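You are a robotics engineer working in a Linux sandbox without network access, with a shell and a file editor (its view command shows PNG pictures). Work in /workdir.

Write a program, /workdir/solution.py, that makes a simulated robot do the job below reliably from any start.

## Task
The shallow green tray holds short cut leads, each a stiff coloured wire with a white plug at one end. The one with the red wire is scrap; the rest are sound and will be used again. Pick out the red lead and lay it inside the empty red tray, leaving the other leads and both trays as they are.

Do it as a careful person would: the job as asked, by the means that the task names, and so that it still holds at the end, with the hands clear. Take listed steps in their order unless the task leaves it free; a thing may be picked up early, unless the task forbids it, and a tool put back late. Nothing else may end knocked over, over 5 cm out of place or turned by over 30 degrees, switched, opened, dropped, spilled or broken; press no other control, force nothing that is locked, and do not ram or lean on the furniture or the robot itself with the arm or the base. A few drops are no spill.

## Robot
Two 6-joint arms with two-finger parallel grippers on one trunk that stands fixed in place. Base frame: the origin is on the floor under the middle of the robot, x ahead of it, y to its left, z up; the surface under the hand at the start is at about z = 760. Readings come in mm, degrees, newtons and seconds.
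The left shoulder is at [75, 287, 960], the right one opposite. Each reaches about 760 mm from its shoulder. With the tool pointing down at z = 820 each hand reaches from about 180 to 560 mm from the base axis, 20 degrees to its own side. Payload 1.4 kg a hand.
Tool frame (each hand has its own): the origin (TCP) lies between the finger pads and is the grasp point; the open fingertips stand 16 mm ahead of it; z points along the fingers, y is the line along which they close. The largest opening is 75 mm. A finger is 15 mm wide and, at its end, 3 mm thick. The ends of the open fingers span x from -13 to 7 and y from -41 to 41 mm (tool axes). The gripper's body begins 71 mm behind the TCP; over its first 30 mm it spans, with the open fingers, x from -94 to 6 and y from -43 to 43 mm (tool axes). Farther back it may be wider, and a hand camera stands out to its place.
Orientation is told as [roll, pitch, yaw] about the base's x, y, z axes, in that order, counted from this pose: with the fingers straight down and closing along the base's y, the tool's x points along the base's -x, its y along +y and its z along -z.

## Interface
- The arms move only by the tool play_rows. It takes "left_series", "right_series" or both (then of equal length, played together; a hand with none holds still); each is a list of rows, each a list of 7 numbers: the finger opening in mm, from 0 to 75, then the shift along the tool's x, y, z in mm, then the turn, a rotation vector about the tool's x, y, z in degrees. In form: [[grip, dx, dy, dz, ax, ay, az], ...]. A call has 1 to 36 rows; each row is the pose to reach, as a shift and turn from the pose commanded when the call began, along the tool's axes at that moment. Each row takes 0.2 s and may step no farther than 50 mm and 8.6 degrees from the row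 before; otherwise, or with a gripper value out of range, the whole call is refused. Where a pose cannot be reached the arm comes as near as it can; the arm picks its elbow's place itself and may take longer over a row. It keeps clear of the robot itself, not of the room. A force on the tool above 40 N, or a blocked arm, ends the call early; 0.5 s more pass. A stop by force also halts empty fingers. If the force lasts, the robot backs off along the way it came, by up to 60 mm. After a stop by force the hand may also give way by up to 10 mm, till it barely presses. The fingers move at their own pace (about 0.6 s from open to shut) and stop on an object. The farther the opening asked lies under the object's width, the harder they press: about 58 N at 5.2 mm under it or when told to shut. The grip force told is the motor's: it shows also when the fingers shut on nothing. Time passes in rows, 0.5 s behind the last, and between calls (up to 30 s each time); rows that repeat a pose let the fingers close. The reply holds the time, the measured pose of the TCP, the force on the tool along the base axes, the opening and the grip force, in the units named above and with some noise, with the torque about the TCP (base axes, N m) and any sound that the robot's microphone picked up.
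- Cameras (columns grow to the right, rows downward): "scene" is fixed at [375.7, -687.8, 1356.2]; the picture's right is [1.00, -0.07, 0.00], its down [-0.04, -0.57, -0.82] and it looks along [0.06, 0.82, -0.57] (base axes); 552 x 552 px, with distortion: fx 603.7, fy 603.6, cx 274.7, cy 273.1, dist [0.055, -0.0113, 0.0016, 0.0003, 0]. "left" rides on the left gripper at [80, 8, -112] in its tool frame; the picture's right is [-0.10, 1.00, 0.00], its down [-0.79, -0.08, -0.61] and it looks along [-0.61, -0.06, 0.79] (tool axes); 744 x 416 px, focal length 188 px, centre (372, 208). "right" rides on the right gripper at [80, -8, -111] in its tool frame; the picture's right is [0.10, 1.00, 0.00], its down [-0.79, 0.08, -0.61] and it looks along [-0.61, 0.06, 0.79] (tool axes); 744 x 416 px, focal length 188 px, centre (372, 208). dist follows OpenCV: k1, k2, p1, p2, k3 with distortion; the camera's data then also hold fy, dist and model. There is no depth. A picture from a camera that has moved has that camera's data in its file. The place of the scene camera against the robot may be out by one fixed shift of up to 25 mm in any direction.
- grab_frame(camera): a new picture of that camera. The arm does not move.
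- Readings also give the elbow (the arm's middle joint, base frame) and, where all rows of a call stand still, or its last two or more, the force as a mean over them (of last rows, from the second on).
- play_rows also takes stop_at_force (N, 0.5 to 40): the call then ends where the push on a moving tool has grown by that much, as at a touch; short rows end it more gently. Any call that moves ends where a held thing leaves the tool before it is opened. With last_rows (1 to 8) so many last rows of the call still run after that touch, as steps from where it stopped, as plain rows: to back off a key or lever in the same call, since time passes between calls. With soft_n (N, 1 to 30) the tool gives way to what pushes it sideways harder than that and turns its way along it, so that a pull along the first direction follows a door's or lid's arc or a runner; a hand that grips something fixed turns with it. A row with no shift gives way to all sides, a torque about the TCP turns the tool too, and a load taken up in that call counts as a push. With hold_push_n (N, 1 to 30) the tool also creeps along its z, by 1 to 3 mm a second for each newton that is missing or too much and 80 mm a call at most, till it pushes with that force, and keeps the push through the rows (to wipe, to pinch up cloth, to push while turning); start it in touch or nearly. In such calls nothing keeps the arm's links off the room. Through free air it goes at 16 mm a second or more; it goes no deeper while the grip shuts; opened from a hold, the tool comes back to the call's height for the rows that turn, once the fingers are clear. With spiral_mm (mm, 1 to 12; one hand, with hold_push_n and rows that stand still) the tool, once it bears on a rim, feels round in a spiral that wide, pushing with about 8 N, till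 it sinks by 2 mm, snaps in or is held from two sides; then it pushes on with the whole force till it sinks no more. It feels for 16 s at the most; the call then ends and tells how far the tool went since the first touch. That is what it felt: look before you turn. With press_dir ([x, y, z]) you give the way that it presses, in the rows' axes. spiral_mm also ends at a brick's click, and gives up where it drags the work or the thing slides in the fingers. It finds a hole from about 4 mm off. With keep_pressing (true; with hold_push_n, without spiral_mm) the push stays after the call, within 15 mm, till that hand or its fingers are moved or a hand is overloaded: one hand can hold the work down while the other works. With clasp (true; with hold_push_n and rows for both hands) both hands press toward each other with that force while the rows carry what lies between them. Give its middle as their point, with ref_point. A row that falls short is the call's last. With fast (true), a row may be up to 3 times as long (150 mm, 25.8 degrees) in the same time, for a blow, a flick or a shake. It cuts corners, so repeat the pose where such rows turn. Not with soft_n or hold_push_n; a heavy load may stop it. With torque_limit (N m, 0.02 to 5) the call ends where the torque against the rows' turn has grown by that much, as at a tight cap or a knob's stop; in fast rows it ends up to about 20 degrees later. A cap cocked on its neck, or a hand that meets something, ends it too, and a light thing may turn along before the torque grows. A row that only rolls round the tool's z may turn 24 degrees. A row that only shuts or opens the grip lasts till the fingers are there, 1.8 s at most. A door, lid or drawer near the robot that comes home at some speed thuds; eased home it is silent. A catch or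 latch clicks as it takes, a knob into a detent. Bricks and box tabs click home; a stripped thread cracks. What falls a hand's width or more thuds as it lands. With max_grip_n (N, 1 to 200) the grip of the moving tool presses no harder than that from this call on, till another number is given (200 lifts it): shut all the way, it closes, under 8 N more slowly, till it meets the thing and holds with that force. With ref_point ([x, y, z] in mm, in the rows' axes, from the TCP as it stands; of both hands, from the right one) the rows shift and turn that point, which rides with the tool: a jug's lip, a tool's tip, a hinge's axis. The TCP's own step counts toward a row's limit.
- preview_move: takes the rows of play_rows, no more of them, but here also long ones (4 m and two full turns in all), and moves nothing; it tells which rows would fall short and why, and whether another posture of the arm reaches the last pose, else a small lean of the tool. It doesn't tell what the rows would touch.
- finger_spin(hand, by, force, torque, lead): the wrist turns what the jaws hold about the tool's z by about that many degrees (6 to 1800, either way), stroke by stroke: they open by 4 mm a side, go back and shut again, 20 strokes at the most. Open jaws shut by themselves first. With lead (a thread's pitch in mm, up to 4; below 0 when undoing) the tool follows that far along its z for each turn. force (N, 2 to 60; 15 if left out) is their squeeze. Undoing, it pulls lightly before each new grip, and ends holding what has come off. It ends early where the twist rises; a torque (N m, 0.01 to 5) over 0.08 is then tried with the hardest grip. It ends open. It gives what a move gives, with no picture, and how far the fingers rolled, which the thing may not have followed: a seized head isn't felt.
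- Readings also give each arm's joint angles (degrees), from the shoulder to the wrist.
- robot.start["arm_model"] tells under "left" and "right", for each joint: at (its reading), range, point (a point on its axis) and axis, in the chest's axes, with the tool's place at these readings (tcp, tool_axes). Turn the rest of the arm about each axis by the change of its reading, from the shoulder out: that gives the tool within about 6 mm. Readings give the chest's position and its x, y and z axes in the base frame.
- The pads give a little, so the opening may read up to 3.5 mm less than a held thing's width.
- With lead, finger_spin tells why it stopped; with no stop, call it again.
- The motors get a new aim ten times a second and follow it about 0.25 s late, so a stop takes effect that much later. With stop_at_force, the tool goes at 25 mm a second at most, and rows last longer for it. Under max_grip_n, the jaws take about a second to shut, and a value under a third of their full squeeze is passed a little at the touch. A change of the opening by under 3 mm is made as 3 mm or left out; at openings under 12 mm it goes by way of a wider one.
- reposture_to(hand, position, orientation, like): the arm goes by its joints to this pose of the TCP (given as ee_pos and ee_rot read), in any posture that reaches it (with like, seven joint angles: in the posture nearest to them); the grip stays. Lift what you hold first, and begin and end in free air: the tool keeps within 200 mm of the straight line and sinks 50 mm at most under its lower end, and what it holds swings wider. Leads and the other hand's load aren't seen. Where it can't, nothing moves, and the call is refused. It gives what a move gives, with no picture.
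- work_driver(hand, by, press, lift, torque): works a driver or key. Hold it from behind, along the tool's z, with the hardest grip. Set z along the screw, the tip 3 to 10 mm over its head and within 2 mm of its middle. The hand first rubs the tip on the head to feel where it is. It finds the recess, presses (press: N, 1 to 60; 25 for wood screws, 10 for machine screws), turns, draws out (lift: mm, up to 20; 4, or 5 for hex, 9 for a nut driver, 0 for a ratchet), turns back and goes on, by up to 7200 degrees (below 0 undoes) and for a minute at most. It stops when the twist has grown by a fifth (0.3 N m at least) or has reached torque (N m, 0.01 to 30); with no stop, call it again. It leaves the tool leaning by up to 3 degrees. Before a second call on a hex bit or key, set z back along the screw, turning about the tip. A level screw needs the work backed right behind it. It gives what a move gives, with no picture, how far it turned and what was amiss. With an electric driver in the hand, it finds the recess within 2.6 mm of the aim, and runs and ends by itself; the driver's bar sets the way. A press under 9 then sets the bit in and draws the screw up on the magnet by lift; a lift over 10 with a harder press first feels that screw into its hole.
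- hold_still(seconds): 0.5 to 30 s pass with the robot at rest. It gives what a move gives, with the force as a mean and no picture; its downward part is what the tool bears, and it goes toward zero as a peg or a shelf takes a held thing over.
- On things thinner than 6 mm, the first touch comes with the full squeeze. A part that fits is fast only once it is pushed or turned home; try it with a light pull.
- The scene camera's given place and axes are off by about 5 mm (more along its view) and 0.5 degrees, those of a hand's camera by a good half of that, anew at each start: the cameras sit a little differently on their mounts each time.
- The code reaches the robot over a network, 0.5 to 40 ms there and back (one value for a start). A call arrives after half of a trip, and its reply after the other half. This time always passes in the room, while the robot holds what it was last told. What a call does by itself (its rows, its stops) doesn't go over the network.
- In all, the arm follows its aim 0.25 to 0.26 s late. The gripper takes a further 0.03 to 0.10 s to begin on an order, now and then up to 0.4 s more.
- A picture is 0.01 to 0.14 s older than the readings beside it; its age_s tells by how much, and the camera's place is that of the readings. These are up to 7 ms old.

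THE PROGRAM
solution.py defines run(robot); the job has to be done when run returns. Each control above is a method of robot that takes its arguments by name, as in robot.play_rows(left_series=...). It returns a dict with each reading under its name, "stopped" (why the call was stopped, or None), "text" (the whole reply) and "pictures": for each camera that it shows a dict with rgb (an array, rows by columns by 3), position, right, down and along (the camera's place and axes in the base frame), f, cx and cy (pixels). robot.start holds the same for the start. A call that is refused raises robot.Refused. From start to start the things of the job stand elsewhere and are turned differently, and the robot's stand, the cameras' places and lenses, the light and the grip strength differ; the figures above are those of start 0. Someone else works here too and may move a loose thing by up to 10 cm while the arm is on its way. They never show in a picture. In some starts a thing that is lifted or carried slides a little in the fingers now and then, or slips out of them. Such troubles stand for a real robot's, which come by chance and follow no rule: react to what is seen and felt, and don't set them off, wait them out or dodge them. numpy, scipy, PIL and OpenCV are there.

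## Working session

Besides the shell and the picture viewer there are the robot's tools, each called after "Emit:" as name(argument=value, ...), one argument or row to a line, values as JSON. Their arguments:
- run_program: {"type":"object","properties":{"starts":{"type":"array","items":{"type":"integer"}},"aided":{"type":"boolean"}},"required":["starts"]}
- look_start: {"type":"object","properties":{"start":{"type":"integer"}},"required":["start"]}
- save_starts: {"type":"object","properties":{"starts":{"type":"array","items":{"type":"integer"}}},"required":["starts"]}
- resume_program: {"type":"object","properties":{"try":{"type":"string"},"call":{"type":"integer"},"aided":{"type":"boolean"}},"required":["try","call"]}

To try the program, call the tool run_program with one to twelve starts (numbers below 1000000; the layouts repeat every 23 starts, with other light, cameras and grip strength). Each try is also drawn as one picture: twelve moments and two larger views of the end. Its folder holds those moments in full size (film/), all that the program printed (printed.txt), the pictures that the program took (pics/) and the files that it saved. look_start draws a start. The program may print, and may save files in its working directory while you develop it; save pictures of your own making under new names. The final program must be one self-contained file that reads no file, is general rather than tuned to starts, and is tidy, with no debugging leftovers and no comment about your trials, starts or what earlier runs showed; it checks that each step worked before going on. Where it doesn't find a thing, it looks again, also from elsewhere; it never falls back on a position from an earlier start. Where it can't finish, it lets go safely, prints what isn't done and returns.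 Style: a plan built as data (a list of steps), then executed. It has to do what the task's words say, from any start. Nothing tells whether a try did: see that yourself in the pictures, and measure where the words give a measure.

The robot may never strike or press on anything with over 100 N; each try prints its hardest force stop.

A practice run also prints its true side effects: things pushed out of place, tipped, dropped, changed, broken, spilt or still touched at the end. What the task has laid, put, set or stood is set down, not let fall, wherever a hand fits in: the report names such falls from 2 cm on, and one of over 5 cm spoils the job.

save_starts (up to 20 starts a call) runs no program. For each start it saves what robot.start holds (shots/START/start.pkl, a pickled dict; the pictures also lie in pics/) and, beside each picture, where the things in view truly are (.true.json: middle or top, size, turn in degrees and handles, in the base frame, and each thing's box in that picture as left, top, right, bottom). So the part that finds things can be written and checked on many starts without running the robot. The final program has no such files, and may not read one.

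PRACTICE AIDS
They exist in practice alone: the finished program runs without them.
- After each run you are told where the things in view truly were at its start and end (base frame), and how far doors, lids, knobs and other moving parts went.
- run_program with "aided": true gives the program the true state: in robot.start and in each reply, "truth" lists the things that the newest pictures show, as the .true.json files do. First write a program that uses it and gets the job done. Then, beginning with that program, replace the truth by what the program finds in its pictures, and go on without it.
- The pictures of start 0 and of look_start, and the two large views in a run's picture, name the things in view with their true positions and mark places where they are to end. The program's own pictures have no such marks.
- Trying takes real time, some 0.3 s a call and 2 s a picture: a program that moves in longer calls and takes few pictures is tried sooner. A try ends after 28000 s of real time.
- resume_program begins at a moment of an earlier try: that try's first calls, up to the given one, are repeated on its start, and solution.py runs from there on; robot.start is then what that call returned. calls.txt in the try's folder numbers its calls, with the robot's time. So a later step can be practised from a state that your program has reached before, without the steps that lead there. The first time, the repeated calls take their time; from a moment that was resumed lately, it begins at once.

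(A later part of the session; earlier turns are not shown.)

Emit:
run_program(
  starts=[1,2,5,14,16,10],
)

```text
start 1: the program ran to its end; ended at 61 s after 42 calls; force stops 0; side effects: none; picture: runs/008_start1/film.png
truly, at the start (base frame, mm): stiff lead middle [364.0, 50.0, 772.0], turned 0.0 degrees; red reject tray top [673.0, 66.0, 764.0], turned 48.0 degrees; stiff lead middle [369.0, 137.0, 772.0], turned 0.0 degrees; stiff lead middle [359.0, 114.0, 772.0], turned 0.0 degrees; crimped lead middle [364.0, 90.0, 772.0], turned 0.0 degrees; crimped lead tray middle [364.0, 50.0, 770.0], turned 0.0 degrees; crimped lead middle [364.0, 10.0, 772.0], turned 0.0 degrees; stiff lead middle [364.0, -37.0, 772.0], turned 0.0 degrees; stiff lead middle [372.0, -14.0, 772.0], turned 0.0 degrees; gearbox casting middle [370.0, 324.0, 809.0], turned 87.0 degrees; gearbox casting middle [460.0, 321.0, 809.0], turned 84.0 degrees; gearbox casting middle [371.0, 409.0, 809.0], turned 93.0 degrees; gearbox casting middle [458.0, 408.0, 809.0], turned 85.0 degrees; tray middle [414.0, 450.0, 782.0], turned 90.0 degrees; gearbox casting middle [369.0, 493.0, 809.0], turned 86.0 degrees; red reject tray middle [673.0, 66.0, 782.0], turned 48.0 degrees
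truly, at the end (base frame, mm): stiff lead middle [674.0, 57.0, 772.0], turned 49.0 degrees; red reject tray top [672.0, 67.0, 764.0], turned 48.0 degrees; gearbox casting middle [370.0, 324.0, 809.0], turned 87.0 degrees; gearbox casting middle [371.0, 409.0, 809.0], turned 93.0 degrees; gearbox casting middle [369.0, 493.0, 809.0], turned 86.0 degrees; gearbox casting middle [460.0, 321.0, 809.0], turned 84.0 degrees; gearbox casting middle [458.0, 408.0, 809.0], turned 85.0 degrees; tray middle [414.0, 450.0, 782.0], turned 90.0 degrees; stiff lead middle [369.0, 137.0, 772.0], turned 0.0 degrees; gearbox casting middle [460.0, 492.0, 809.0], turned 90.0 degrees; stiff lead middle [359.0, 114.0, 772.0], turned 0.0 degrees; gearbox casting middle [371.0, 578.0, 809.0], turned 85.0 degrees; crimped lead middle [364.0, 90.0, 772.0], turned 0.0 degrees; gearbox casting middle [459.0, 577.0, 809.0], turned 95.0 degrees; stiff lead middle [364.0, -37.0, 772.0], turned 0.0 degrees; crimped lead tray middle [364.0, 50.0, 770.0], turned 0.0 degrees
  ! call 5 left hand would fall short: row 2, 3 (row 2: the arm would meet the robot's body; short by 24.0 mm and 0.0 degrees; no clear posture reache
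  ! call 6 left hand would fall short: row 1, 2, 3 (row 1: the arm would meet the robot's body; short by 11.0 mm and 2.0 degrees; no clear posture rea
  ! call 7 left hand would fall short: row 1, 2, 3 (row 1: the arm would meet the robot's body; short by 6.0 mm and 1.0 degrees; no clear posture reac
  ! call 8 left hand would fall short: row 1, 2, 3 (row 1: the arm would meet the robot's body; short by 17.0 mm and 4.0 degrees; no clear posture rea
  ! call 9 left hand would fall short: row 3 (row 3: the arm would meet the robot's body; short by 8.0 mm and 0.0 degrees; no clear posture reaches th
  ! call 10 every row is in reach
Done: the red lead lies in the red tray.

start 2: the program ran to its end; ended at 53 s after 36 calls; force stops 0; side effects: none; picture: runs/008_start2/film.png
truly, at the start (base frame, mm): stiff lead middle [368.0, 0.0, 772.0], turned 0.0 degrees; red reject tray top [642.0, -21.0, 764.0], turned -5.0 degrees; stiff lead middle [368.0, -87.0, 772.0], turned 0.0 degrees; stiff lead middle [376.0, -64.0, 772.0], turned 0.0 degrees; crimped lead middle [368.0, -40.0, 772.0], turned 0.0 degrees; stiff lead middle [363.0, 64.0, 772.0], turned 0.0 degrees; stiff lead middle [373.0, 87.0, 772.0], turned 0.0 degrees; crimped lead middle [368.0, 40.0, 772.0], turned 0.0 degrees; crimped lead tray middle [368.0, 0.0, 770.0], turned 0.0 degrees; gearbox casting middle [374.0, 274.0, 809.0], turned 87.0 degrees; gearbox casting middle [464.0, 271.0, 809.0], turned 84.0 degrees; gearbox casting middle [375.0, 359.0, 809.0], turned 93.0 degrees; gearbox casting middle [462.0, 358.0, 809.0], turned 85.0 degrees; tray middle [418.0, 400.0, 782.0], turned 90.0 degrees; gearbox casting middle [373.0, 443.0, 809.0], turned 86.0 degrees;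 red reject tray middle [642.0, -21.0, 782.0], turned -5.0 degrees
truly, at the end (base frame, mm): stiff lead middle [650.0, -32.0, 772.0], turned 1.0 degrees; red reject tray top [642.0, -21.0, 764.0], turned -5.0 degrees; gearbox casting middle [375.0, 359.0, 809.0], turned 93.0 degrees; gearbox casting middle [374.0, 274.0, 809.0], turned 87.0 degrees; gearbox casting middle [373.0, 443.0, 809.0], turned 86.0 degrees; gearbox casting middle [462.0, 358.0, 809.0], turned 85.0 degrees; tray middle [418.0, 400.0, 782.0], turned 90.0 degrees; gearbox casting middle [464.0, 271.0, 809.0], turned 84.0 degrees; gearbox casting middle [375.0, 528.0, 809.0], turned 85.0 degrees; gearbox casting middle [464.0, 442.0, 809.0], turned 90.0 degrees; gearbox casting middle [463.0, 527.0, 809.0], turned 95.0 degrees; stiff lead middle [373.0, 87.0, 772.0], turned 0.0 degrees; stiff lead middle [368.0, -87.0, 772.0], turned 0.0 degrees; stiff lead middle [363.0, 64.0, 772.0], turned 0.0 degrees; stiff lead middle [376.0, -64.0, 772.0], turned 0.0 degrees; crimped lead middle [368.0, 40.0, 772.0], turned 0.0 degrees
  ! call 5 right hand would fall short: row 3 (row 3: the arm would meet the robot's body; short by 13.0 mm and 0.0 degrees; no clear posture reaches 
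  ! call 6 right hand would fall short: row 3 (row 3: the arm would meet the robot's body; short by 8.0 mm and 0.0 degrees; no clear posture reaches t
  ! call 7 right hand would fall short: row 1, 2, 3 (row 1: the arm would meet the robot's body; short by 9.0 mm and 2.0 degrees; no clear posture rea
  ! call 8 every row is in reach
Done: the red lead lies in the red tray.

start 5: the program ran to its end; ended at 51 s after 35 calls; force stops 0; side effects: none; picture: runs/008_start5/film.png
truly, at the start (base frame, mm): stiff lead middle [319.0, 0.0, 772.0], turned 0.0 degrees; red reject tray top [590.0, -32.0, 764.0], turned -95.0 degrees; stiff lead middle [324.0, 87.0, 772.0], turned 0.0 degrees; gearbox casting middle [325.0, 274.0, 809.0], turned 87.0 degrees; stiff lead middle [314.0, 64.0, 772.0], turned 0.0 degrees; crimped lead middle [319.0, 40.0, 772.0], turned 0.0 degrees; stiff lead middle [319.0, -87.0, 772.0], turned 0.0 degrees; gearbox casting middle [415.0, 271.0, 809.0], turned 84.0 degrees; stiff lead middle [327.0, -64.0, 772.0], turned 0.0 degrees; crimped lead middle [319.0, -40.0, 772.0], turned 0.0 degrees; crimped lead tray middle [319.0, 0.0, 770.0], turned 0.0 degrees; gearbox casting middle [326.0, 359.0, 809.0], turned 93.0 degrees; gearbox casting middle [413.0, 358.0, 809.0], turned 85.0 degrees; tray middle [369.0, 400.0, 782.0], turned 90.0 degrees; gearbox casting middle [324.0, 443.0, 809.0], turned 86.0 degrees; gearbox casting middle [415.0, 442.0, 809.0], turned 90.0 degrees
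truly, at the end (base frame, mm): stiff lead middle [601.0, -41.0, 772.0], turned 44.0 degrees; red reject tray top [590.0, -32.0, 764.0], turned -95.0 degrees; gearbox casting middle [326.0, 359.0, 809.0], turned 93.0 degrees; gearbox casting middle [325.0, 274.0, 809.0], turned 87.0 degrees; gearbox casting middle [324.0, 443.0, 809.0], turned 86.0 degrees; gearbox casting middle [413.0, 358.0, 809.0], turned 85.0 degrees; tray middle [369.0, 400.0, 782.0], turned 90.0 degrees; gearbox casting middle [415.0, 271.0, 809.0], turned 84.0 degrees; gearbox casting middle [415.0, 442.0, 809.0], turned 90.0 degrees; gearbox casting middle [326.0, 528.0, 809.0], turned 85.0 degrees; gearbox casting middle [414.0, 527.0, 809.0], turned 95.0 degrees; stiff lead middle [324.0, 87.0, 772.0], turned 0.0 degrees; stiff lead middle [319.0, -87.0, 772.0], turned 0.0 degrees; stiff lead middle [314.0, 64.0, 772.0], turned 0.0 degrees; stiff lead middle [327.0, -64.0, 772.0], turned 0.0 degrees; crimped lead middle [319.0, 40.0, 772.0], turned 0.0 degrees
  ! call 5 right hand would fall short: row 2, 3 (row 2: the arm would meet the robot's body; short by 7.0 mm and 0.0 degrees; no clear posture reache
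  ! call 6 right hand would fall short: row 2, 3 (row 2: the arm would meet the robot's body; short by 16.0 mm and 0.0 degrees; no clear posture reach
  ! call 7 right hand would fall short: row 3 (row 3: the arm would meet the robot's body; short by 8.0 mm and 0.0 degrees; no clear posture reaches t
  ! call 8 right hand would fall short: row 2, 3 (row 2: the arm would meet the robot's body; short by 25.0 mm and 0.0 degrees; no clear posture reach
  ! call 9 every row is in reach
Done: the red lead lies in the red tray.

start 14: the program ran to its end; ended at 56 s after 34 calls; force stops 0; side effects: none; picture: runs/008_start14/film.png
truly, at the start (base frame, mm): stiff lead middle [480.0, 0.0, 772.0], turned 0.0 degrees; red reject tray top [700.0, 0.0, 764.0], turned 90.0 degrees; stiff lead middle [475.0, 64.0, 772.0], turned 0.0 degrees; stiff lead middle [485.0, 87.0, 772.0], turned 0.0 degrees; crimped lead middle [480.0, 40.0, 772.0], turned 0.0 degrees; crimped lead middle [480.0, -40.0, 772.0], turned 0.0 degrees; crimped lead tray middle [480.0, 0.0, 770.0], turned 0.0 degrees; gearbox casting middle [486.0, 274.0, 809.0], turned 87.0 degrees; stiff lead middle [488.0, -64.0, 772.0], turned 0.0 degrees; stiff lead middle [480.0, -87.0, 772.0], turned 0.0 degrees; gearbox casting middle [487.0, 359.0, 809.0], turned 93.0 degrees; gearbox casting middle [576.0, 271.0, 809.0], turned 84.0 degrees; gearbox casting middle [574.0, 358.0, 809.0], turned 85.0 degrees; tray middle [530.0, 400.0, 782.0], turned 90.0 degrees; gearbox casting middle [485.0, 443.0, 809.0], turned 86.0 degrees; red reject tray middle [700.0, 0.0, 782.0], turned 90.0 degrees
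truly, at the end (base frame, mm): stiff lead middle [712.0, -35.0, 772.0], turned 10.0 degrees; red reject tray top [700.0, 0.0, 764.0], turned 90.0 degrees; gearbox casting middle [487.0, 359.0, 809.0], turned 93.0 degrees; gearbox casting middle [486.0, 274.0, 809.0], turned 87.0 degrees; gearbox casting middle [485.0, 443.0, 809.0], turned 86.0 degrees; gearbox casting middle [487.0, 528.0, 809.0], turned 85.0 degrees; tray middle [530.0, 400.0, 782.0], turned 90.0 degrees; gearbox casting middle [574.0, 358.0, 809.0], turned 85.0 degrees; gearbox casting middle [576.0, 271.0, 809.0], turned 84.0 degrees; gearbox casting middle [576.0, 442.0, 809.0], turned 90.0 degrees; stiff lead middle [485.0, 87.0, 772.0], turned 0.0 degrees; stiff lead middle [480.0, -87.0, 772.0], turned 0.0 degrees; stiff lead middle [475.0, 64.0, 772.0], turned 0.0 degrees; stiff lead middle [488.0, -64.0, 772.0], turned 0.0 degrees; gearbox casting middle [575.0, 527.0, 809.0], turned 95.0 degrees; crimped lead middle [480.0, 40.0, 772.0], turned 0.0 degrees
  ! call 5 every row is in reach
Done: the red lead lies in the red tray.

start 16: the program ran to its end; ended at 48 s after 31 calls; force stops 0; side effects: none; picture: runs/008_start16/film.png
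truly, at the start (base frame, mm): stiff lead middle [349.0, -50.0, 772.0], turned 0.0 degrees; red reject tray top [613.0, -74.0, 764.0], turned -57.0 degrees; stiff lead middle [354.0, 37.0, 772.0], turned 0.0 degrees; stiff lead middle [344.0, 14.0, 772.0], turned 0.0 degrees; gearbox casting middle [355.0, 224.0, 809.0], turned 87.0 degrees; stiff lead middle [349.0, -137.0, 772.0], turned 0.0 degrees; crimped lead middle [349.0, -10.0, 772.0], turned 0.0 degrees; stiff lead middle [357.0, -114.0, 772.0], turned 0.0 degrees; crimped lead middle [349.0, -90.0, 772.0], turned 0.0 degrees; gearbox casting middle [445.0, 221.0, 809.0], turned 84.0 degrees; crimped lead tray middle [349.0, -50.0, 770.0], turned 0.0 degrees; gearbox casting middle [356.0, 309.0, 809.0], turned 93.0 degrees; gearbox casting middle [443.0, 308.0, 809.0], turned 85.0 degrees; tray middle [399.0, 350.0, 782.0], turned 90.0 degrees; gearbox casting middle [354.0, 393.0, 809.0], turned 86.0 degrees; gearbox casting middle [445.0, 392.0, 809.0], turned 90.0 degrees
truly, at the end (base frame, mm): stiff lead middle [628.0, -63.0, 772.0], turned -28.0 degrees; red reject tray top [613.0, -74.0, 764.0], turned -57.0 degrees; gearbox casting middle [356.0, 309.0, 809.0], turned 93.0 degrees; gearbox casting middle [354.0, 393.0, 809.0], turned 86.0 degrees; gearbox casting middle [355.0, 224.0, 809.0], turned 87.0 degrees; gearbox casting middle [356.0, 478.0, 809.0], turned 85.0 degrees; tray middle [399.0, 350.0, 782.0], turned 90.0 degrees; gearbox casting middle [443.0, 308.0, 809.0], turned 85.0 degrees; gearbox casting middle [445.0, 392.0, 809.0], turned 90.0 degrees; gearbox casting middle [445.0, 221.0, 809.0], turned 84.0 degrees; gearbox casting middle [444.0, 477.0, 809.0], turned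 95.0 degrees; stiff lead middle [349.0, -137.0, 772.0], turned 0.0 degrees; stiff lead middle [357.0, -114.0, 772.0], turned 0.0 degrees; crimped lead middle [349.0, -90.0, 772.0], turned 0.0 degrees; stiff lead middle [354.0, 37.0, 772.0], turned 0.0 degrees; crimped lead tray middle [349.0, -50.0, 770.0], turned 0.0 degrees
  ! call 5 right hand would fall short: row 2, 3 (row 2: the arm would meet the robot's body; short by 16.0 mm and 0.0 degrees; no clear posture reach
  ! call 6 right hand would fall short: row 2, 3 (row 2: the arm would meet the robot's body; short by 27.0 mm and 0.0 degrees; no clear posture reach
  ! call 7 right hand would fall short: row 2, 3 (row 2: the arm would meet the robot's body; short by 4.0 mm and 0.0 degrees; no clear posture reache
  ! call 8 every row is in reach
Done: the red lead lies in the red tray.

start 10: the program ran to its end; ended at 49 s after 28 calls; force stops 0; side effects: none; picture: runs/008_start10/film.png
truly, at the start (base frame, mm): stiff lead middle [457.0, 50.0, 772.0], turned 0.0 degrees; red reject tray top [743.0, 72.0, 764.0], turned 106.0 degrees; gearbox casting middle [463.0, 324.0, 809.0], turned 87.0 degrees; stiff lead middle [462.0, 137.0, 772.0], turned 0.0 degrees; stiff lead middle [452.0, 114.0, 772.0], turned 0.0 degrees; crimped lead middle [457.0, 90.0, 772.0], turned 0.0 degrees; stiff lead middle [457.0, -37.0, 772.0], turned 0.0 degrees; stiff lead middle [465.0, -14.0, 772.0], turned 0.0 degrees; gearbox casting middle [464.0, 409.0, 809.0], turned 93.0 degrees; crimped lead middle [457.0, 10.0, 772.0], turned 0.0 degrees; gearbox casting middle [553.0, 321.0, 809.0], turned 84.0 degrees; crimped lead tray middle [457.0, 50.0, 770.0], turned 0.0 degrees; gearbox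 casting middle [551.0, 408.0, 809.0], turned 85.0 degrees; gearbox casting middle [462.0, 493.0, 809.0], turned 86.0 degrees; tray middle [507.0, 450.0, 782.0], turned 90.0 degrees; gearbox casting middle [553.0, 492.0, 809.0], turned 90.0 degrees
truly, at the end (base frame, mm): stiff lead middle [748.0, 88.0, 772.0], turned 1.0 degrees; red reject tray top [743.0, 72.0, 764.0], turned 106.0 degrees; gearbox casting middle [463.0, 324.0, 809.0], turned 87.0 degrees; gearbox casting middle [464.0, 409.0, 809.0], turned 93.0 degrees; gearbox casting middle [462.0, 493.0, 809.0], turned 86.0 degrees; stiff lead middle [462.0, 137.0, 772.0], turned 0.0 degrees; gearbox casting middle [553.0, 321.0, 809.0], turned 84.0 degrees; tray middle [507.0, 450.0, 782.0], turned 90.0 degrees; gearbox casting middle [551.0, 408.0, 809.0], turned 85.0 degrees; stiff lead middle [452.0, 114.0, 772.0], turned 0.0 degrees; gearbox casting middle [464.0, 578.0, 809.0], turned 85.0 degrees; crimped lead middle [457.0, 90.0, 772.0], turned 0.0 degrees; gearbox casting middle [553.0, 492.0, 809.0], turned 90.0 degrees; stiff lead middle [457.0, -37.0, 772.0], turned 0.0 degrees; crimped lead tray middle [457.0, 50.0, 770.0], turned 0.0 degrees; gearbox casting middle [552.0, 577.0, 809.0], turned 95.0 degrees
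  ! call 5 every row is in reach
Done: the red lead lies in the red tray.
```

```bash
cd /workdir && ls && ls dev runs | head -100 && wc main.py && cat dev/build.sh dev/recorder.py
```

```text
dev
main.py
pics
runs
shots
solution.py
start0
dev:
build.sh
cache.py
calls.py
core.py
d1.pkl
explore_reach.py
feat.py
hands.png
kin.py
main_v1.py
recorder.py
sheet.png
sheet.py
sheet0.png
sheet1.png
t1.py
t10.py
t11.py
t12.py
t13.py
t14.py
t15.py
t16.py
t2.py
t3.py
t4.py
t5.py
t6.py
t7.py
t8.py
t9.py
tips.py
truth.txt
v.png
views.py
zoom.png

runs:
003_start0
004_start1
004_start10
004_start16
004_start17
004_start19
004_start22
004_start3
004_start5
004_start6
004_start8
005_start0
006_start1
006_start10
006_start14
006_start2
006_start3
006_start5
006_start6
006_start8
007_start0
008_start1
008_start10
008_start14
008_start16
008_start2
008_start5
  865  4736 40149 main.py
cd /workdir
if [ "$1" = final ]; then grep -v '# DEV$' main.py > solution.py; else cat main.py dev/recorder.py > solution.py; fi
python3 -c "import solution"


class _Recorder:
    def __init__(self, robot):
        self._r, self.start, self.Refused, self.log = robot, robot.start, robot.Refused, [("start", {}, dict(robot.start))]
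    def __getattr__(self, name):
        def call(**kw):
            r = getattr(self._r, name)(**kw)
            self.log.append((name, kw, dict(r)))
            odd = [l for l in r["text"].split("\n") if not l.startswith(("left_", "right_", "time_s", "chest", "taken")) and "joints allow" not in l]
            if odd or r["stopped"]: print("  ! call", len(self.log) - 1, " | ".join(odd) or r["stopped"])
            return r
        return call
_run = run
def run(robot):
    import pickle, io, contextlib, traceback
    rec = _Recorder(robot); buf = io.StringIO()
    np.set_printoptions(suppress=True, linewidth=200, legacy="1.25")
    try:
        with contextlib.redirect_stdout(buf): _run(rec)
    except Exception: buf.write(traceback.format_exc()); print(traceback.format_exc()[-400:])
    open("trace.txt", "w").write(buf.getvalue())
    pickle.dump(rec.log, open("log.pkl", "wb"))
    print("\n".join(l[:150] for l in buf.getvalue().split("\n") if l.startswith(("Could", "Done", "Not", "  !"))))
```

```bash
cd /workdir && sed -n 1,420p main.py
```

```text
"""Pick the red lead out of the green tray and lay it in the red tray.

The motor readings miss the hand's true pose by millimetres and degrees, so every
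hand picture is levelled against a tray's rim, the camera is located against the
fingers that it sees, and all fine moves are made from what that camera measures.
Lengths are in mm, angles in degrees, forces in N.
"""
import copy
import functools
import itertools
from collections import namedtuple

import cv2
import numpy as np
from scipy.spatial.transform import Rotation

# ---------------------------------------------------------------- the things

TABLE = 760.0
BENCH = ((140, 1000), (-520, 520))      # x and y range in which things are looked for
TRAY_FLOOR, TRAY_RIM, TRAY_LIP, TRAY_INSET = 4.0, 12.0, 10.0, 8.5


class TrayKind:
    def __init__(self, name, channel, size, load=0):
        self.name, self.channel = name, channel
        self.half, self.height = np.array(size[:2]) / 2, size[2]
        self.load = load                    # height of what stands in it


GREEN = TrayKind("green tray", 1, (200, 220, 20))
RED = TrayKind("red tray", 0, (240, 200, 45))
BLUE = TrayKind("blue tray", 2, (210, 380, 45), load=95)

# A lead's frame sits in the middle of its plug, with x along the wire and z up.
PLUG = np.array([15.0, 9.0, 8.0])       # half sizes
WIRE_RADIUS, WIRE_END, LEAD_END = 3.0, 112.0, 125.0
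PLUG_CORNERS = np.array([*itertools.product(*zip(PLUG, -PLUG))])
LEAD_CORNERS = np.vstack([PLUG_CORNERS, (LEAD_END, 0, -WIRE_RADIUS)])

# ---------------------------------------------------------------- the robot

AHEAD, LEFT, UP = np.eye(3)
FINGERS_DOWN = np.diag([-1.0, 1.0, -1.0])
# Tool frame; y counts outward from a finger's inner face.
FINGERTIP = np.array([7.0, 0.0, 16.0])
FINGER_OUTLINE = np.array([(-41.7, 0, -35), (-3.6, 0, 16), (7, 1.4, 16), (7, 5, -6), (7, 16.4, -38)])
FINGER_ROOT = np.array([(7, 30, -71), (-60, 30, -71)])
CAMERA, CAMERA_RADIUS = np.array([80.0, 0.0, -112.0]), 20.0
WIDE, NARROW, SHUT = 75.0, 33.0, 0.0    # finger openings
GRIP_FORCE, GUARD_FORCE = 35.0, 25.0
TILTS = (0, 5, 10, 15, 20, 24, 28, 32, 36, 39, 42)      # leaning the fingers forward lengthens the reach
LOOK_TILT, LOOK_HEIGHT = 18.0, TABLE + 160
PARK = np.array([270.0, 340.0, 1020.0])
CARRY_HEIGHT = TABLE + RED.height + 35                  # of the plug's middle
HOVER = np.array([-12.0, 0.0, 55.0])                    # from where the plug comes down to its place
ATTEMPTS = 8


class Trouble(Exception):
    """A step did not work."""


# ---------------------------------------------------------------- geometry

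def turn(x=0.0, y=0.0, z=0.0):
    """The rotation with this rotation vector."""
    return cv2.Rodrigues(np.radians([x, y, z], dtype=float))[0]


class Pose:
    """A place and an orientation; `a @ b` chains poses, `a(points)` maps points."""

    def __init__(self, at, axes=np.eye(3)):
        self.at, self.axes = np.array(at, float), np.array(axes, float)

    def __call__(self, points):
        return np.asarray(points) @ self.axes.T + self.at

    def __matmul__(self, other):
        return Pose(self(other.at), self.axes @ other.axes)

    def inverse(self):
        return Pose(-self.at @ self.axes, self.axes.T)

    def shifted(self, shift):
        return Pose(self.at + shift, self.axes)

    @property
    def yaw(self):
        return np.degrees(np.arctan2(self.axes[1, 0], self.axes[0, 0]))

    def level(self):
        return Pose(self.at, turn(z=self.yaw))


def levelling(error, pivot):
    """The correction for a (height, roll, pitch) error, turning about `pivot`."""
    axes = turn(error[1], error[2])
    return Pose(pivot - axes @ pivot + error[0] * UP, axes)


def depth_inside(kind, tray, points):
    """How far inside a tray's walls the points lie, seen from above."""
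    return (kind.half - TRAY_RIM - np.abs(tray.inverse()(points)[..., :2])).min(-1)


def skyline(trays, points, margin):
    """The height of the tallest wall or load within `margin` of each point, seen from above."""
    top = np.full(points.shape[:-1], TABLE)
    for kind, tray in trays.items():
        depth = depth_inside(kind, tray, points)
        near = (depth > -TRAY_RIM - margin) & ((depth < margin) | (kind.load > 0))
        top = np.maximum(top, TABLE + near * max(kind.height, kind.load))
    return top


def lies_in(kind, tray, lead):
    points = lead(LEAD_CORNERS)
    return depth_inside(kind, tray, points).min() > -4 and points[:, 2].max() < TABLE + kind.height


# ---------------------------------------------------------------- pictures

class View:
    """An undistorted picture and the pose of its camera."""

    def __init__(self, picture):
        self.lens = np.array([[picture["f"], 0, picture["cx"] - 0.5],
                              [0, picture.get("fy", picture["f"]), picture["cy"] - 0.5], [0, 0, 1]])
        rgb = np.ascontiguousarray(picture["rgb"])
        if picture.get("dist") is not None:
            rgb = cv2.undistort(rgb, self.lens, np.asarray(picture["dist"], float))
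        self.rgb = rgb.astype(np.float32)
        self.pose = Pose(picture["position"], np.column_stack([picture[k] for k in ("right", "down", "along")]))

    def moved(self, motion):
        view = copy.copy(self)
        view.pose = motion @ self.pose
        return view

    def project(self, points):
        rays = self.pose.inverse()(points) @ self.lens.T
        return rays[..., :2] / np.maximum(rays[..., 2:], 1e-3)

    def ground(self, z):
        """Where each pixel's ray meets height z, and whether that is on the bench."""
        rows, columns = np.indices(self.rgb.shape[:2])
        rays = np.stack([columns, rows, np.ones_like(rows)], -1) @ np.linalg.inv(self.lens).T @ self.pose.axes.T
        points = self.pose.at + rays * (z - self.pose.at[2]) / np.minimum(rays[..., 2:], -1e-6)
        low, high = np.transpose(BENCH)
        return points, ((points[..., :2] > low) & (points[..., :2] < high)).all(-1)

    def excess(self, channel):
        """By how much one colour outweighs the other two."""
        return self.rgb[..., channel] - np.delete(self.rgb, channel, -1).max(-1)

    def redness(self, low=0.0, high=0.35):
        """From 0 to 1 as the share of pure red goes from `low` to `high`, whatever the brightness."""
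        return np.clip((self.excess(0) / (self.rgb[..., 0] + 20) - low) / (high - low), 0, 1)

    def lead_features(self):
        """Images that are high on a plug and on a red wire, even a wire on red ground."""
        stands_out = np.abs(self.rgb - cv2.medianBlur(self.rgb.astype(np.uint8), 21)).sum(-1)
        return [self.rgb.min(-1) / 30, (self.rgb[..., 0] - self.rgb[..., 1] + stands_out) / 50]


def sample(image, pixels):
    pixels = pixels.astype(np.float32)
    return cv2.remap(image, pixels[..., 0], pixels[..., 1], cv2.INTER_LINEAR, borderMode=cv2.BORDER_REPLICATE)


class Edges:
    """Points on a model's edges. Each edge is (start, end, outward, weight per feature image),
    and the features are expected to fall off in the outward direction."""

    def __init__(self, edges, count):
        start, end, outward, weights = (np.array(column, float) for column in zip(*edges))
        span = (end - start)[:, None]
        on = start[:, None] + span * ((np.arange(count) + 0.5) / count)[:, None]
        self.points = np.stack([on, on + 0.001 * span, on + 0.05 * outward[:, None]]).reshape(3, -1, 3)
        self.weights = np.repeat(weights, count, 0)

    def fit(self, draw, features, guess, spread, scales):
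        """Find the parameters at which draw(parameters, points) lays the edges on the picture's.

        `spread` is how far each parameter may be from `guess`; `scales` are the search widths in
        pixels, coarse to fine. Returns the parameters and the mean edge contrast (0 to 1)."""
        random = np.random.default_rng(0)
        spread, found = np.array(spread, float), np.zeros(len(guess))
        size = features[0].shape[::-1]
        score = 0.0
        for scale in scales:
            values = guess + found * spread
            on, ahead, outward = draw(values, self.points)
            seen = ((on > 2) & (on < np.subtract(size, 3))).all(1)
            if seen.mean() < 0.4:
                return values, 0.0
            normal = (ahead - on)[:, ::-1] * (1, -1)
            normal *= (np.sign(((outward - on) * normal).sum(1)) / (np.hypot(*normal.T) + 1e-12))[:, None]
            slope = np.column_stack([((draw(values + 0.01 * step, self.points[0]) - on) * normal).sum(1) / 0.01
                                     for step in np.diag(spread)])[seen]
            across = on[seen, None] + normal[seen, None] * (np.arange(-72, 73) * scale / 8)[:, None]
            table = 0
            for feature, weights in zip(features, self.weights[seen].T / self.weights[seen].sum()):
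                profile = sample(cv2.GaussianBlur(feature, (0, 0), scale / 2), across)
                fall = profile[:, :-16] - profile[:, 16:]
                table = table + np.maximum(fall / (np.abs(fall) + 1), -0.2) * weights[:, None]
            table[:, [0, -1]] = 0
            shape = np.linalg.cholesky(np.linalg.inv(slope.T @ slope / len(slope) / scale ** 2 + np.eye(len(found))))
            best = np.zeros(len(found))
            for radius in (1.5, 1.0, 0.7, 0.45, 0.3, 0.2, 0.12, 0.07):
                trials = best + radius * random.standard_normal((300, len(found))) @ shape.T
                bins = np.clip(np.rint(trials @ slope.T * 8 / scale) + 64, 0, 128).astype(int)
                scores = table[np.arange(len(slope)), bins].sum(1) - 0.004 * ((found + trials) ** 2).sum(1)
                best, score = trials[np.argsort(scores)[-8:]].mean(0), scores.max()
            found = found + best
        return guess + found * spread, score


def camera_offset(view, tool, gap):
    """Where the hand camera sits against its stated place (tool axes), from the fingers' outlines."""
    edges = []
    for side in (1, -1):
        corners = (FINGER_OUTLINE + (0, gap / 2, 0)) * (1, side, 1)
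        edges += [(corners[i], corners[i + 1], (0, side * way, 0), [1]) for i, way in enumerate((-1, -1, 1, 1))]
    brightest, local = view.rgb.max(-1), view.moved(tool.inverse())
    dark_grey = (2 * view.rgb.min(-1) - 3 * brightest) / 25
    return Edges(edges, 14).fit(lambda offset, points: local.project(points - offset),
                                [dark_grey], np.zeros(3), (3, 3, 3), (5, 3, 2, 1.2, 1.2))


def tray_edges(kind, eye):
    """The edges of a tray that show from `eye` (tray frame); weights are for shading and outline."""
    edges = []
    outline = 1.0 if kind is RED else 0.0   # a green outline is unreliable on a green bench
    for axis, sign in itertools.product((0, 1), (1, -1)):
        out, along = sign * np.eye(3)[axis], np.eye(3)[1 - axis]
        away = eye @ out - kind.half[axis]
        lip_shows = away > 10
        foot_shows = lip_shows and TRAY_INSET * (eye[2] - kind.height) < 0.8 * away * (kind.height - TRAY_LIP)
        lines = [(0, kind.height, out, (1, outline * (not lip_shows))), (TRAY_RIM, kind.height, -out, (0.5, 0))]
        if lip_shows:
            lines.append((0, kind.height - TRAY_LIP, -UP, (0.7, outline * (not foot_shows))))
        if foot_shows:
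            lines.append((TRAY_INSET, 0, -UP, (0.4, outline)))
        for inset, z, outward, weights in lines:
            middle, reach = out * (kind.half[axis] - inset) + z * UP, along * (kind.half[1 - axis] - inset)
            edges.append((middle - reach, middle + reach, outward, weights))
    return Edges(edges, 24)


def tray_patch(view, kind):
    """The pixels of the largest patch in a tray's colour, and where they lie at rim height."""
    points, on_bench = view.ground(TABLE + kind.height)
    if not on_bench.any():
        return on_bench, points
    if kind is RED:
        mask = cv2.morphologyEx(np.uint8(on_bench & (view.redness() > 0.4)), cv2.MORPH_OPEN, np.ones((7, 7)))
    else:
        colour = cv2.GaussianBlur(view.excess(kind.channel), (0, 0), 1)
        mask = np.uint8(on_bench & (colour > max(30, 0.58 * np.percentile(colour[on_bench], 99.5))))
    joined = cv2.dilate(mask, np.ones((9, 9)))
    labels = cv2.connectedComponents(joined)[1]
    return (labels == np.bincount(labels[mask > 0], minlength=1).argmax()) & (mask > 0), points


def tray_guesses(view, kind):
    """Rough poses (x, y, yaw) that lay the tray over its patch, which may be partly hidden."""
    mask, points = tray_patch(view, kind)
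    if mask.sum() < 300:
        return []
    middle, size, angle = cv2.minAreaRect(points[mask][:, :2].astype(np.float32))
    guesses = []
    for quarter, corner in itertools.product((0, 1), ((0, 0), (1, 1), (1, -1), (-1, 1), (-1, -1))):
        spare = np.array(size) / 2 - np.roll(kind.half, quarter)
        guesses.append((*(middle + turn(z=angle)[:2, :2] @ (spare * corner)), angle + 90 * quarter))
    return guesses


Sighting = namedtuple("Sighting", "tray error score")


def find_tray(view, kind, pivot, error, doubt, expected=None):
    """A tray's pose together with the view's (height, roll, pitch) error about `pivot`, or None."""
    features = [(view.rgb[..., kind.channel] + 2 * view.excess(kind.channel)) / 60, 4 * view.redness()]

    def place(values):
        return Pose((values[0], values[1], TABLE), turn(z=values[2]))

    def draw(values, points):
        return view.moved(levelling(values[3:], pivot)).project(place(values)(points))

    def fit(values, scales):
        edges = tray_edges(kind, place(values).inverse()(view.pose.at))
        return edges.fit(draw, features, np.r_[values[:3], error], (25, 25, 6, *doubt), scales)

    def rank(result):
        values, score = result
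        as_before = expected is not None and abs(np.cos(np.radians(values[2] - expected.yaw))) > 0.97
        return score + 0.06 * as_before

    guesses = tray_guesses(view.moved(levelling(error, pivot)), kind)
    if expected is not None:
        guesses.append((*expected.at[:2], expected.yaw))
    rough = sorted((fit(guess, (12, 8, 5, 3)) for guess in guesses), key=rank)
    fine = [fit(values, (8, 5, 3, 2, 1.2, 1.2)) for values, _ in rough[-3:]]
    values, score = max(fine, key=rank, default=(None, 0))
    return Sighting(place(values), values[3:], score) if score > 0.36 else None


def lead_edges(eye):
    """The edges that show from `eye` (lead frame); weights are for the plug and the wire."""
    def shows(face):
        return eye @ face > PLUG @ np.abs(face)

    edges = []
    for face, other in itertools.permutations([*np.eye(3), *-np.eye(3)], 2):
        if face @ other == 0 and shows(face) and (face[2] == 1 or not shows(other)):
            middle, reach = (face + other) * PLUG, np.cross(face, other) * PLUG
            edges.append((middle - reach, middle + reach, other if shows(other) else face + other, (1, 0)))
    aside = np.cross(AHEAD, eye) / np.hypot(*eye[1:]) * WIRE_RADIUS
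    for side in (aside, -aside):
        edges.append((45 * AHEAD + side, (WIRE_END - 3) * AHEAD + side, side, (0, 2)))
    edges.append((WIRE_END * AHEAD - aside / 2, WIRE_END * AHEAD + aside / 2, AHEAD, (0, 1)))
    return Edges(edges, 12)


def fit_lead(view, guess, free=False):
    """Refine a lead's pose, and score it. Its height and pitch change only if `free`."""
    def place(values):
        return guess @ Pose(values[:3], turn(0, *values[3:]))

    spread = (8, 5, 6, 6, 4) if free else (8, 6, 0.01, 0.01, 5)
    values, score = lead_edges(guess.inverse()(view.pose.at)).fit(
        lambda values, points: view.project(place(values)(points)),
        view.lead_features, np.zeros(5), spread, (4, 3, 2, 1.2, 1.2))
    return place(values), score


def lead_guesses(view):
    """Level poses at which a thin red line meets something white, with how well they match."""
    cell, cells, z = 2.0, 560, TABLE + TRAY_FLOOR + PLUG[2]
    on_bench = view.ground(z)[1]
    colours = np.dstack([view.rgb, view.redness(0.2, 0.4) * on_bench]).astype(np.float32)
    white = np.clip((2.5 * view.rgb.min(-1) - 1.5 * view.rgb.max(-1)) / 110, 0, 1) * on_bench
    matches = []
    for yaw in range(0, 180, 3):
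        axes = turn(z=yaw)
        grid = Pose(np.r_[np.mean(BENCH, 1), z] - axes @ (cell * cells / 2, cell * cells / 2, 0), axes)

        def flatten(image, height, patch):
            local = view.pose.inverse() @ grid.shifted(height * UP)
            warp = view.lens @ np.column_stack([cell * local.axes[:, :2], local.at])
            flags = cv2.INTER_LINEAR | cv2.WARP_INVERSE_MAP
            return cv2.blur(cv2.warpPerspective(image, warp, (cells, cells), flags=flags), patch)

        line, plug = flatten(colours, 0, (11, 1)), flatten(white, PLUG[2], (13, 7))
        plug -= np.minimum(np.roll(plug, 10, 0), np.roll(plug, -10, 0))
        rows, columns = np.nonzero(plug > 0.25)
        for way in (1, -1):
            ahead = (columns + way * np.array([[18], [28], [38], [48]])) % cells
            middle, left, right = (line[(rows + step) % cells, ahead] for step in (0, 4, -4))
            ridge = np.maximum(np.abs(2 * middle - left - right) - np.abs(left - right), 0)
            shade = ridge[..., :3].sum(-1)
            match = plug[rows, columns] * (middle[..., 3] * (shade / (shade + 25) + ridge[..., 3] / 4)).mean(0)
            for best in np.argsort(match)[-1:]:
                spot = Pose((cell * columns[best], cell * rows[best], 0), turn(z=90 - 90 * way))
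                matches.append((match[best], grid @ spot))
    guesses = []
    for match, pose in sorted(matches, key=lambda entry: -entry[0]):
        if match > 0.15 and all(np.linalg.norm(pose.at - other.at) > 25 for other, _ in guesses):
            guesses.append((pose, match))
    return guesses[:4]


def lead_shows(view, lead):
    """How clearly a white plug and a red wire show at this pose, from 0 to 1."""
    def at(image, points):
        return sample(image, view.project(lead(points))[None])[0]

    darkest = cv2.GaussianBlur(view.rgb.min(-1), (0, 0), 0.7)
    top = np.median(at(darkest, [(x, y, PLUG[2]) for x in (-9, 0, 9) for y in (-5, 5)]))
    corners = view.project(lead(PLUG_CORNERS))
    outline = cv2.convexHull(corners.astype(np.float32))[:, 0]
    ring = np.vstack([np.linspace(a, b, 6) for a, b in zip(outline, np.roll(outline, 1, 0))])
    around = sample(darkest, (ring + 0.45 * (ring - corners.mean(0)))[None])[0]
    wire = at(view.redness(0.2, 0.4), np.outer(np.linspace(45, WIRE_END - 8, 15), AHEAD))
    return np.mean(around < 0.8 * top) * wire.mean()


def propped_poses(view, lead):
    """Raised and pitched poses that look much like the level `lead` from this view."""
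    sight = lead.at - view.pose.at
    normal = np.cross(sight, lead.axes[:, 0])
    for rise, angle in itertools.product((0, 11, 22, 41), (-20, -8, 0, 10, 20, 32)):
        ahead = turn(*angle * normal / np.linalg.norm(normal)) @ lead.axes[:, 0]
        yaw, pitch = np.degrees([np.arctan2(ahead[1], ahead[0]), np.arcsin(ahead[2])])
        pose = Pose(lead.at + sight * rise / sight[2], turn(z=yaw) @ turn(y=-pitch))
        if pose(LEAD_CORNERS)[:, 2].min() > TABLE - 6:
            yield pose


def find_lead(view, expected=None):
    """The red lead's pose, as if it lay level, or None."""
    guesses = lead_guesses(view) + ([(expected, 0.8)] if expected else [])
    found = []
    for guess, match in guesses:
        lead, score = fit_lead(view, guess)
        as_before = expected is not None and np.linalg.norm(lead.at - expected.at) < 50
        found.append((match * score * lead_shows(view, lead) * (1.4 if as_before else 1), lead))
    quality, lead = max(found, key=lambda entry: entry[0], default=(0, None))
    print("  lead quality", round(quality, 2))  # DEV
    return lead if quality > 0.2 else None


def true_lie(view, lead):
    """The lead's pose with its height and pitch, if a near view shows it propped on something."""
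    level, level_score = fit_lead(view, lead)
```

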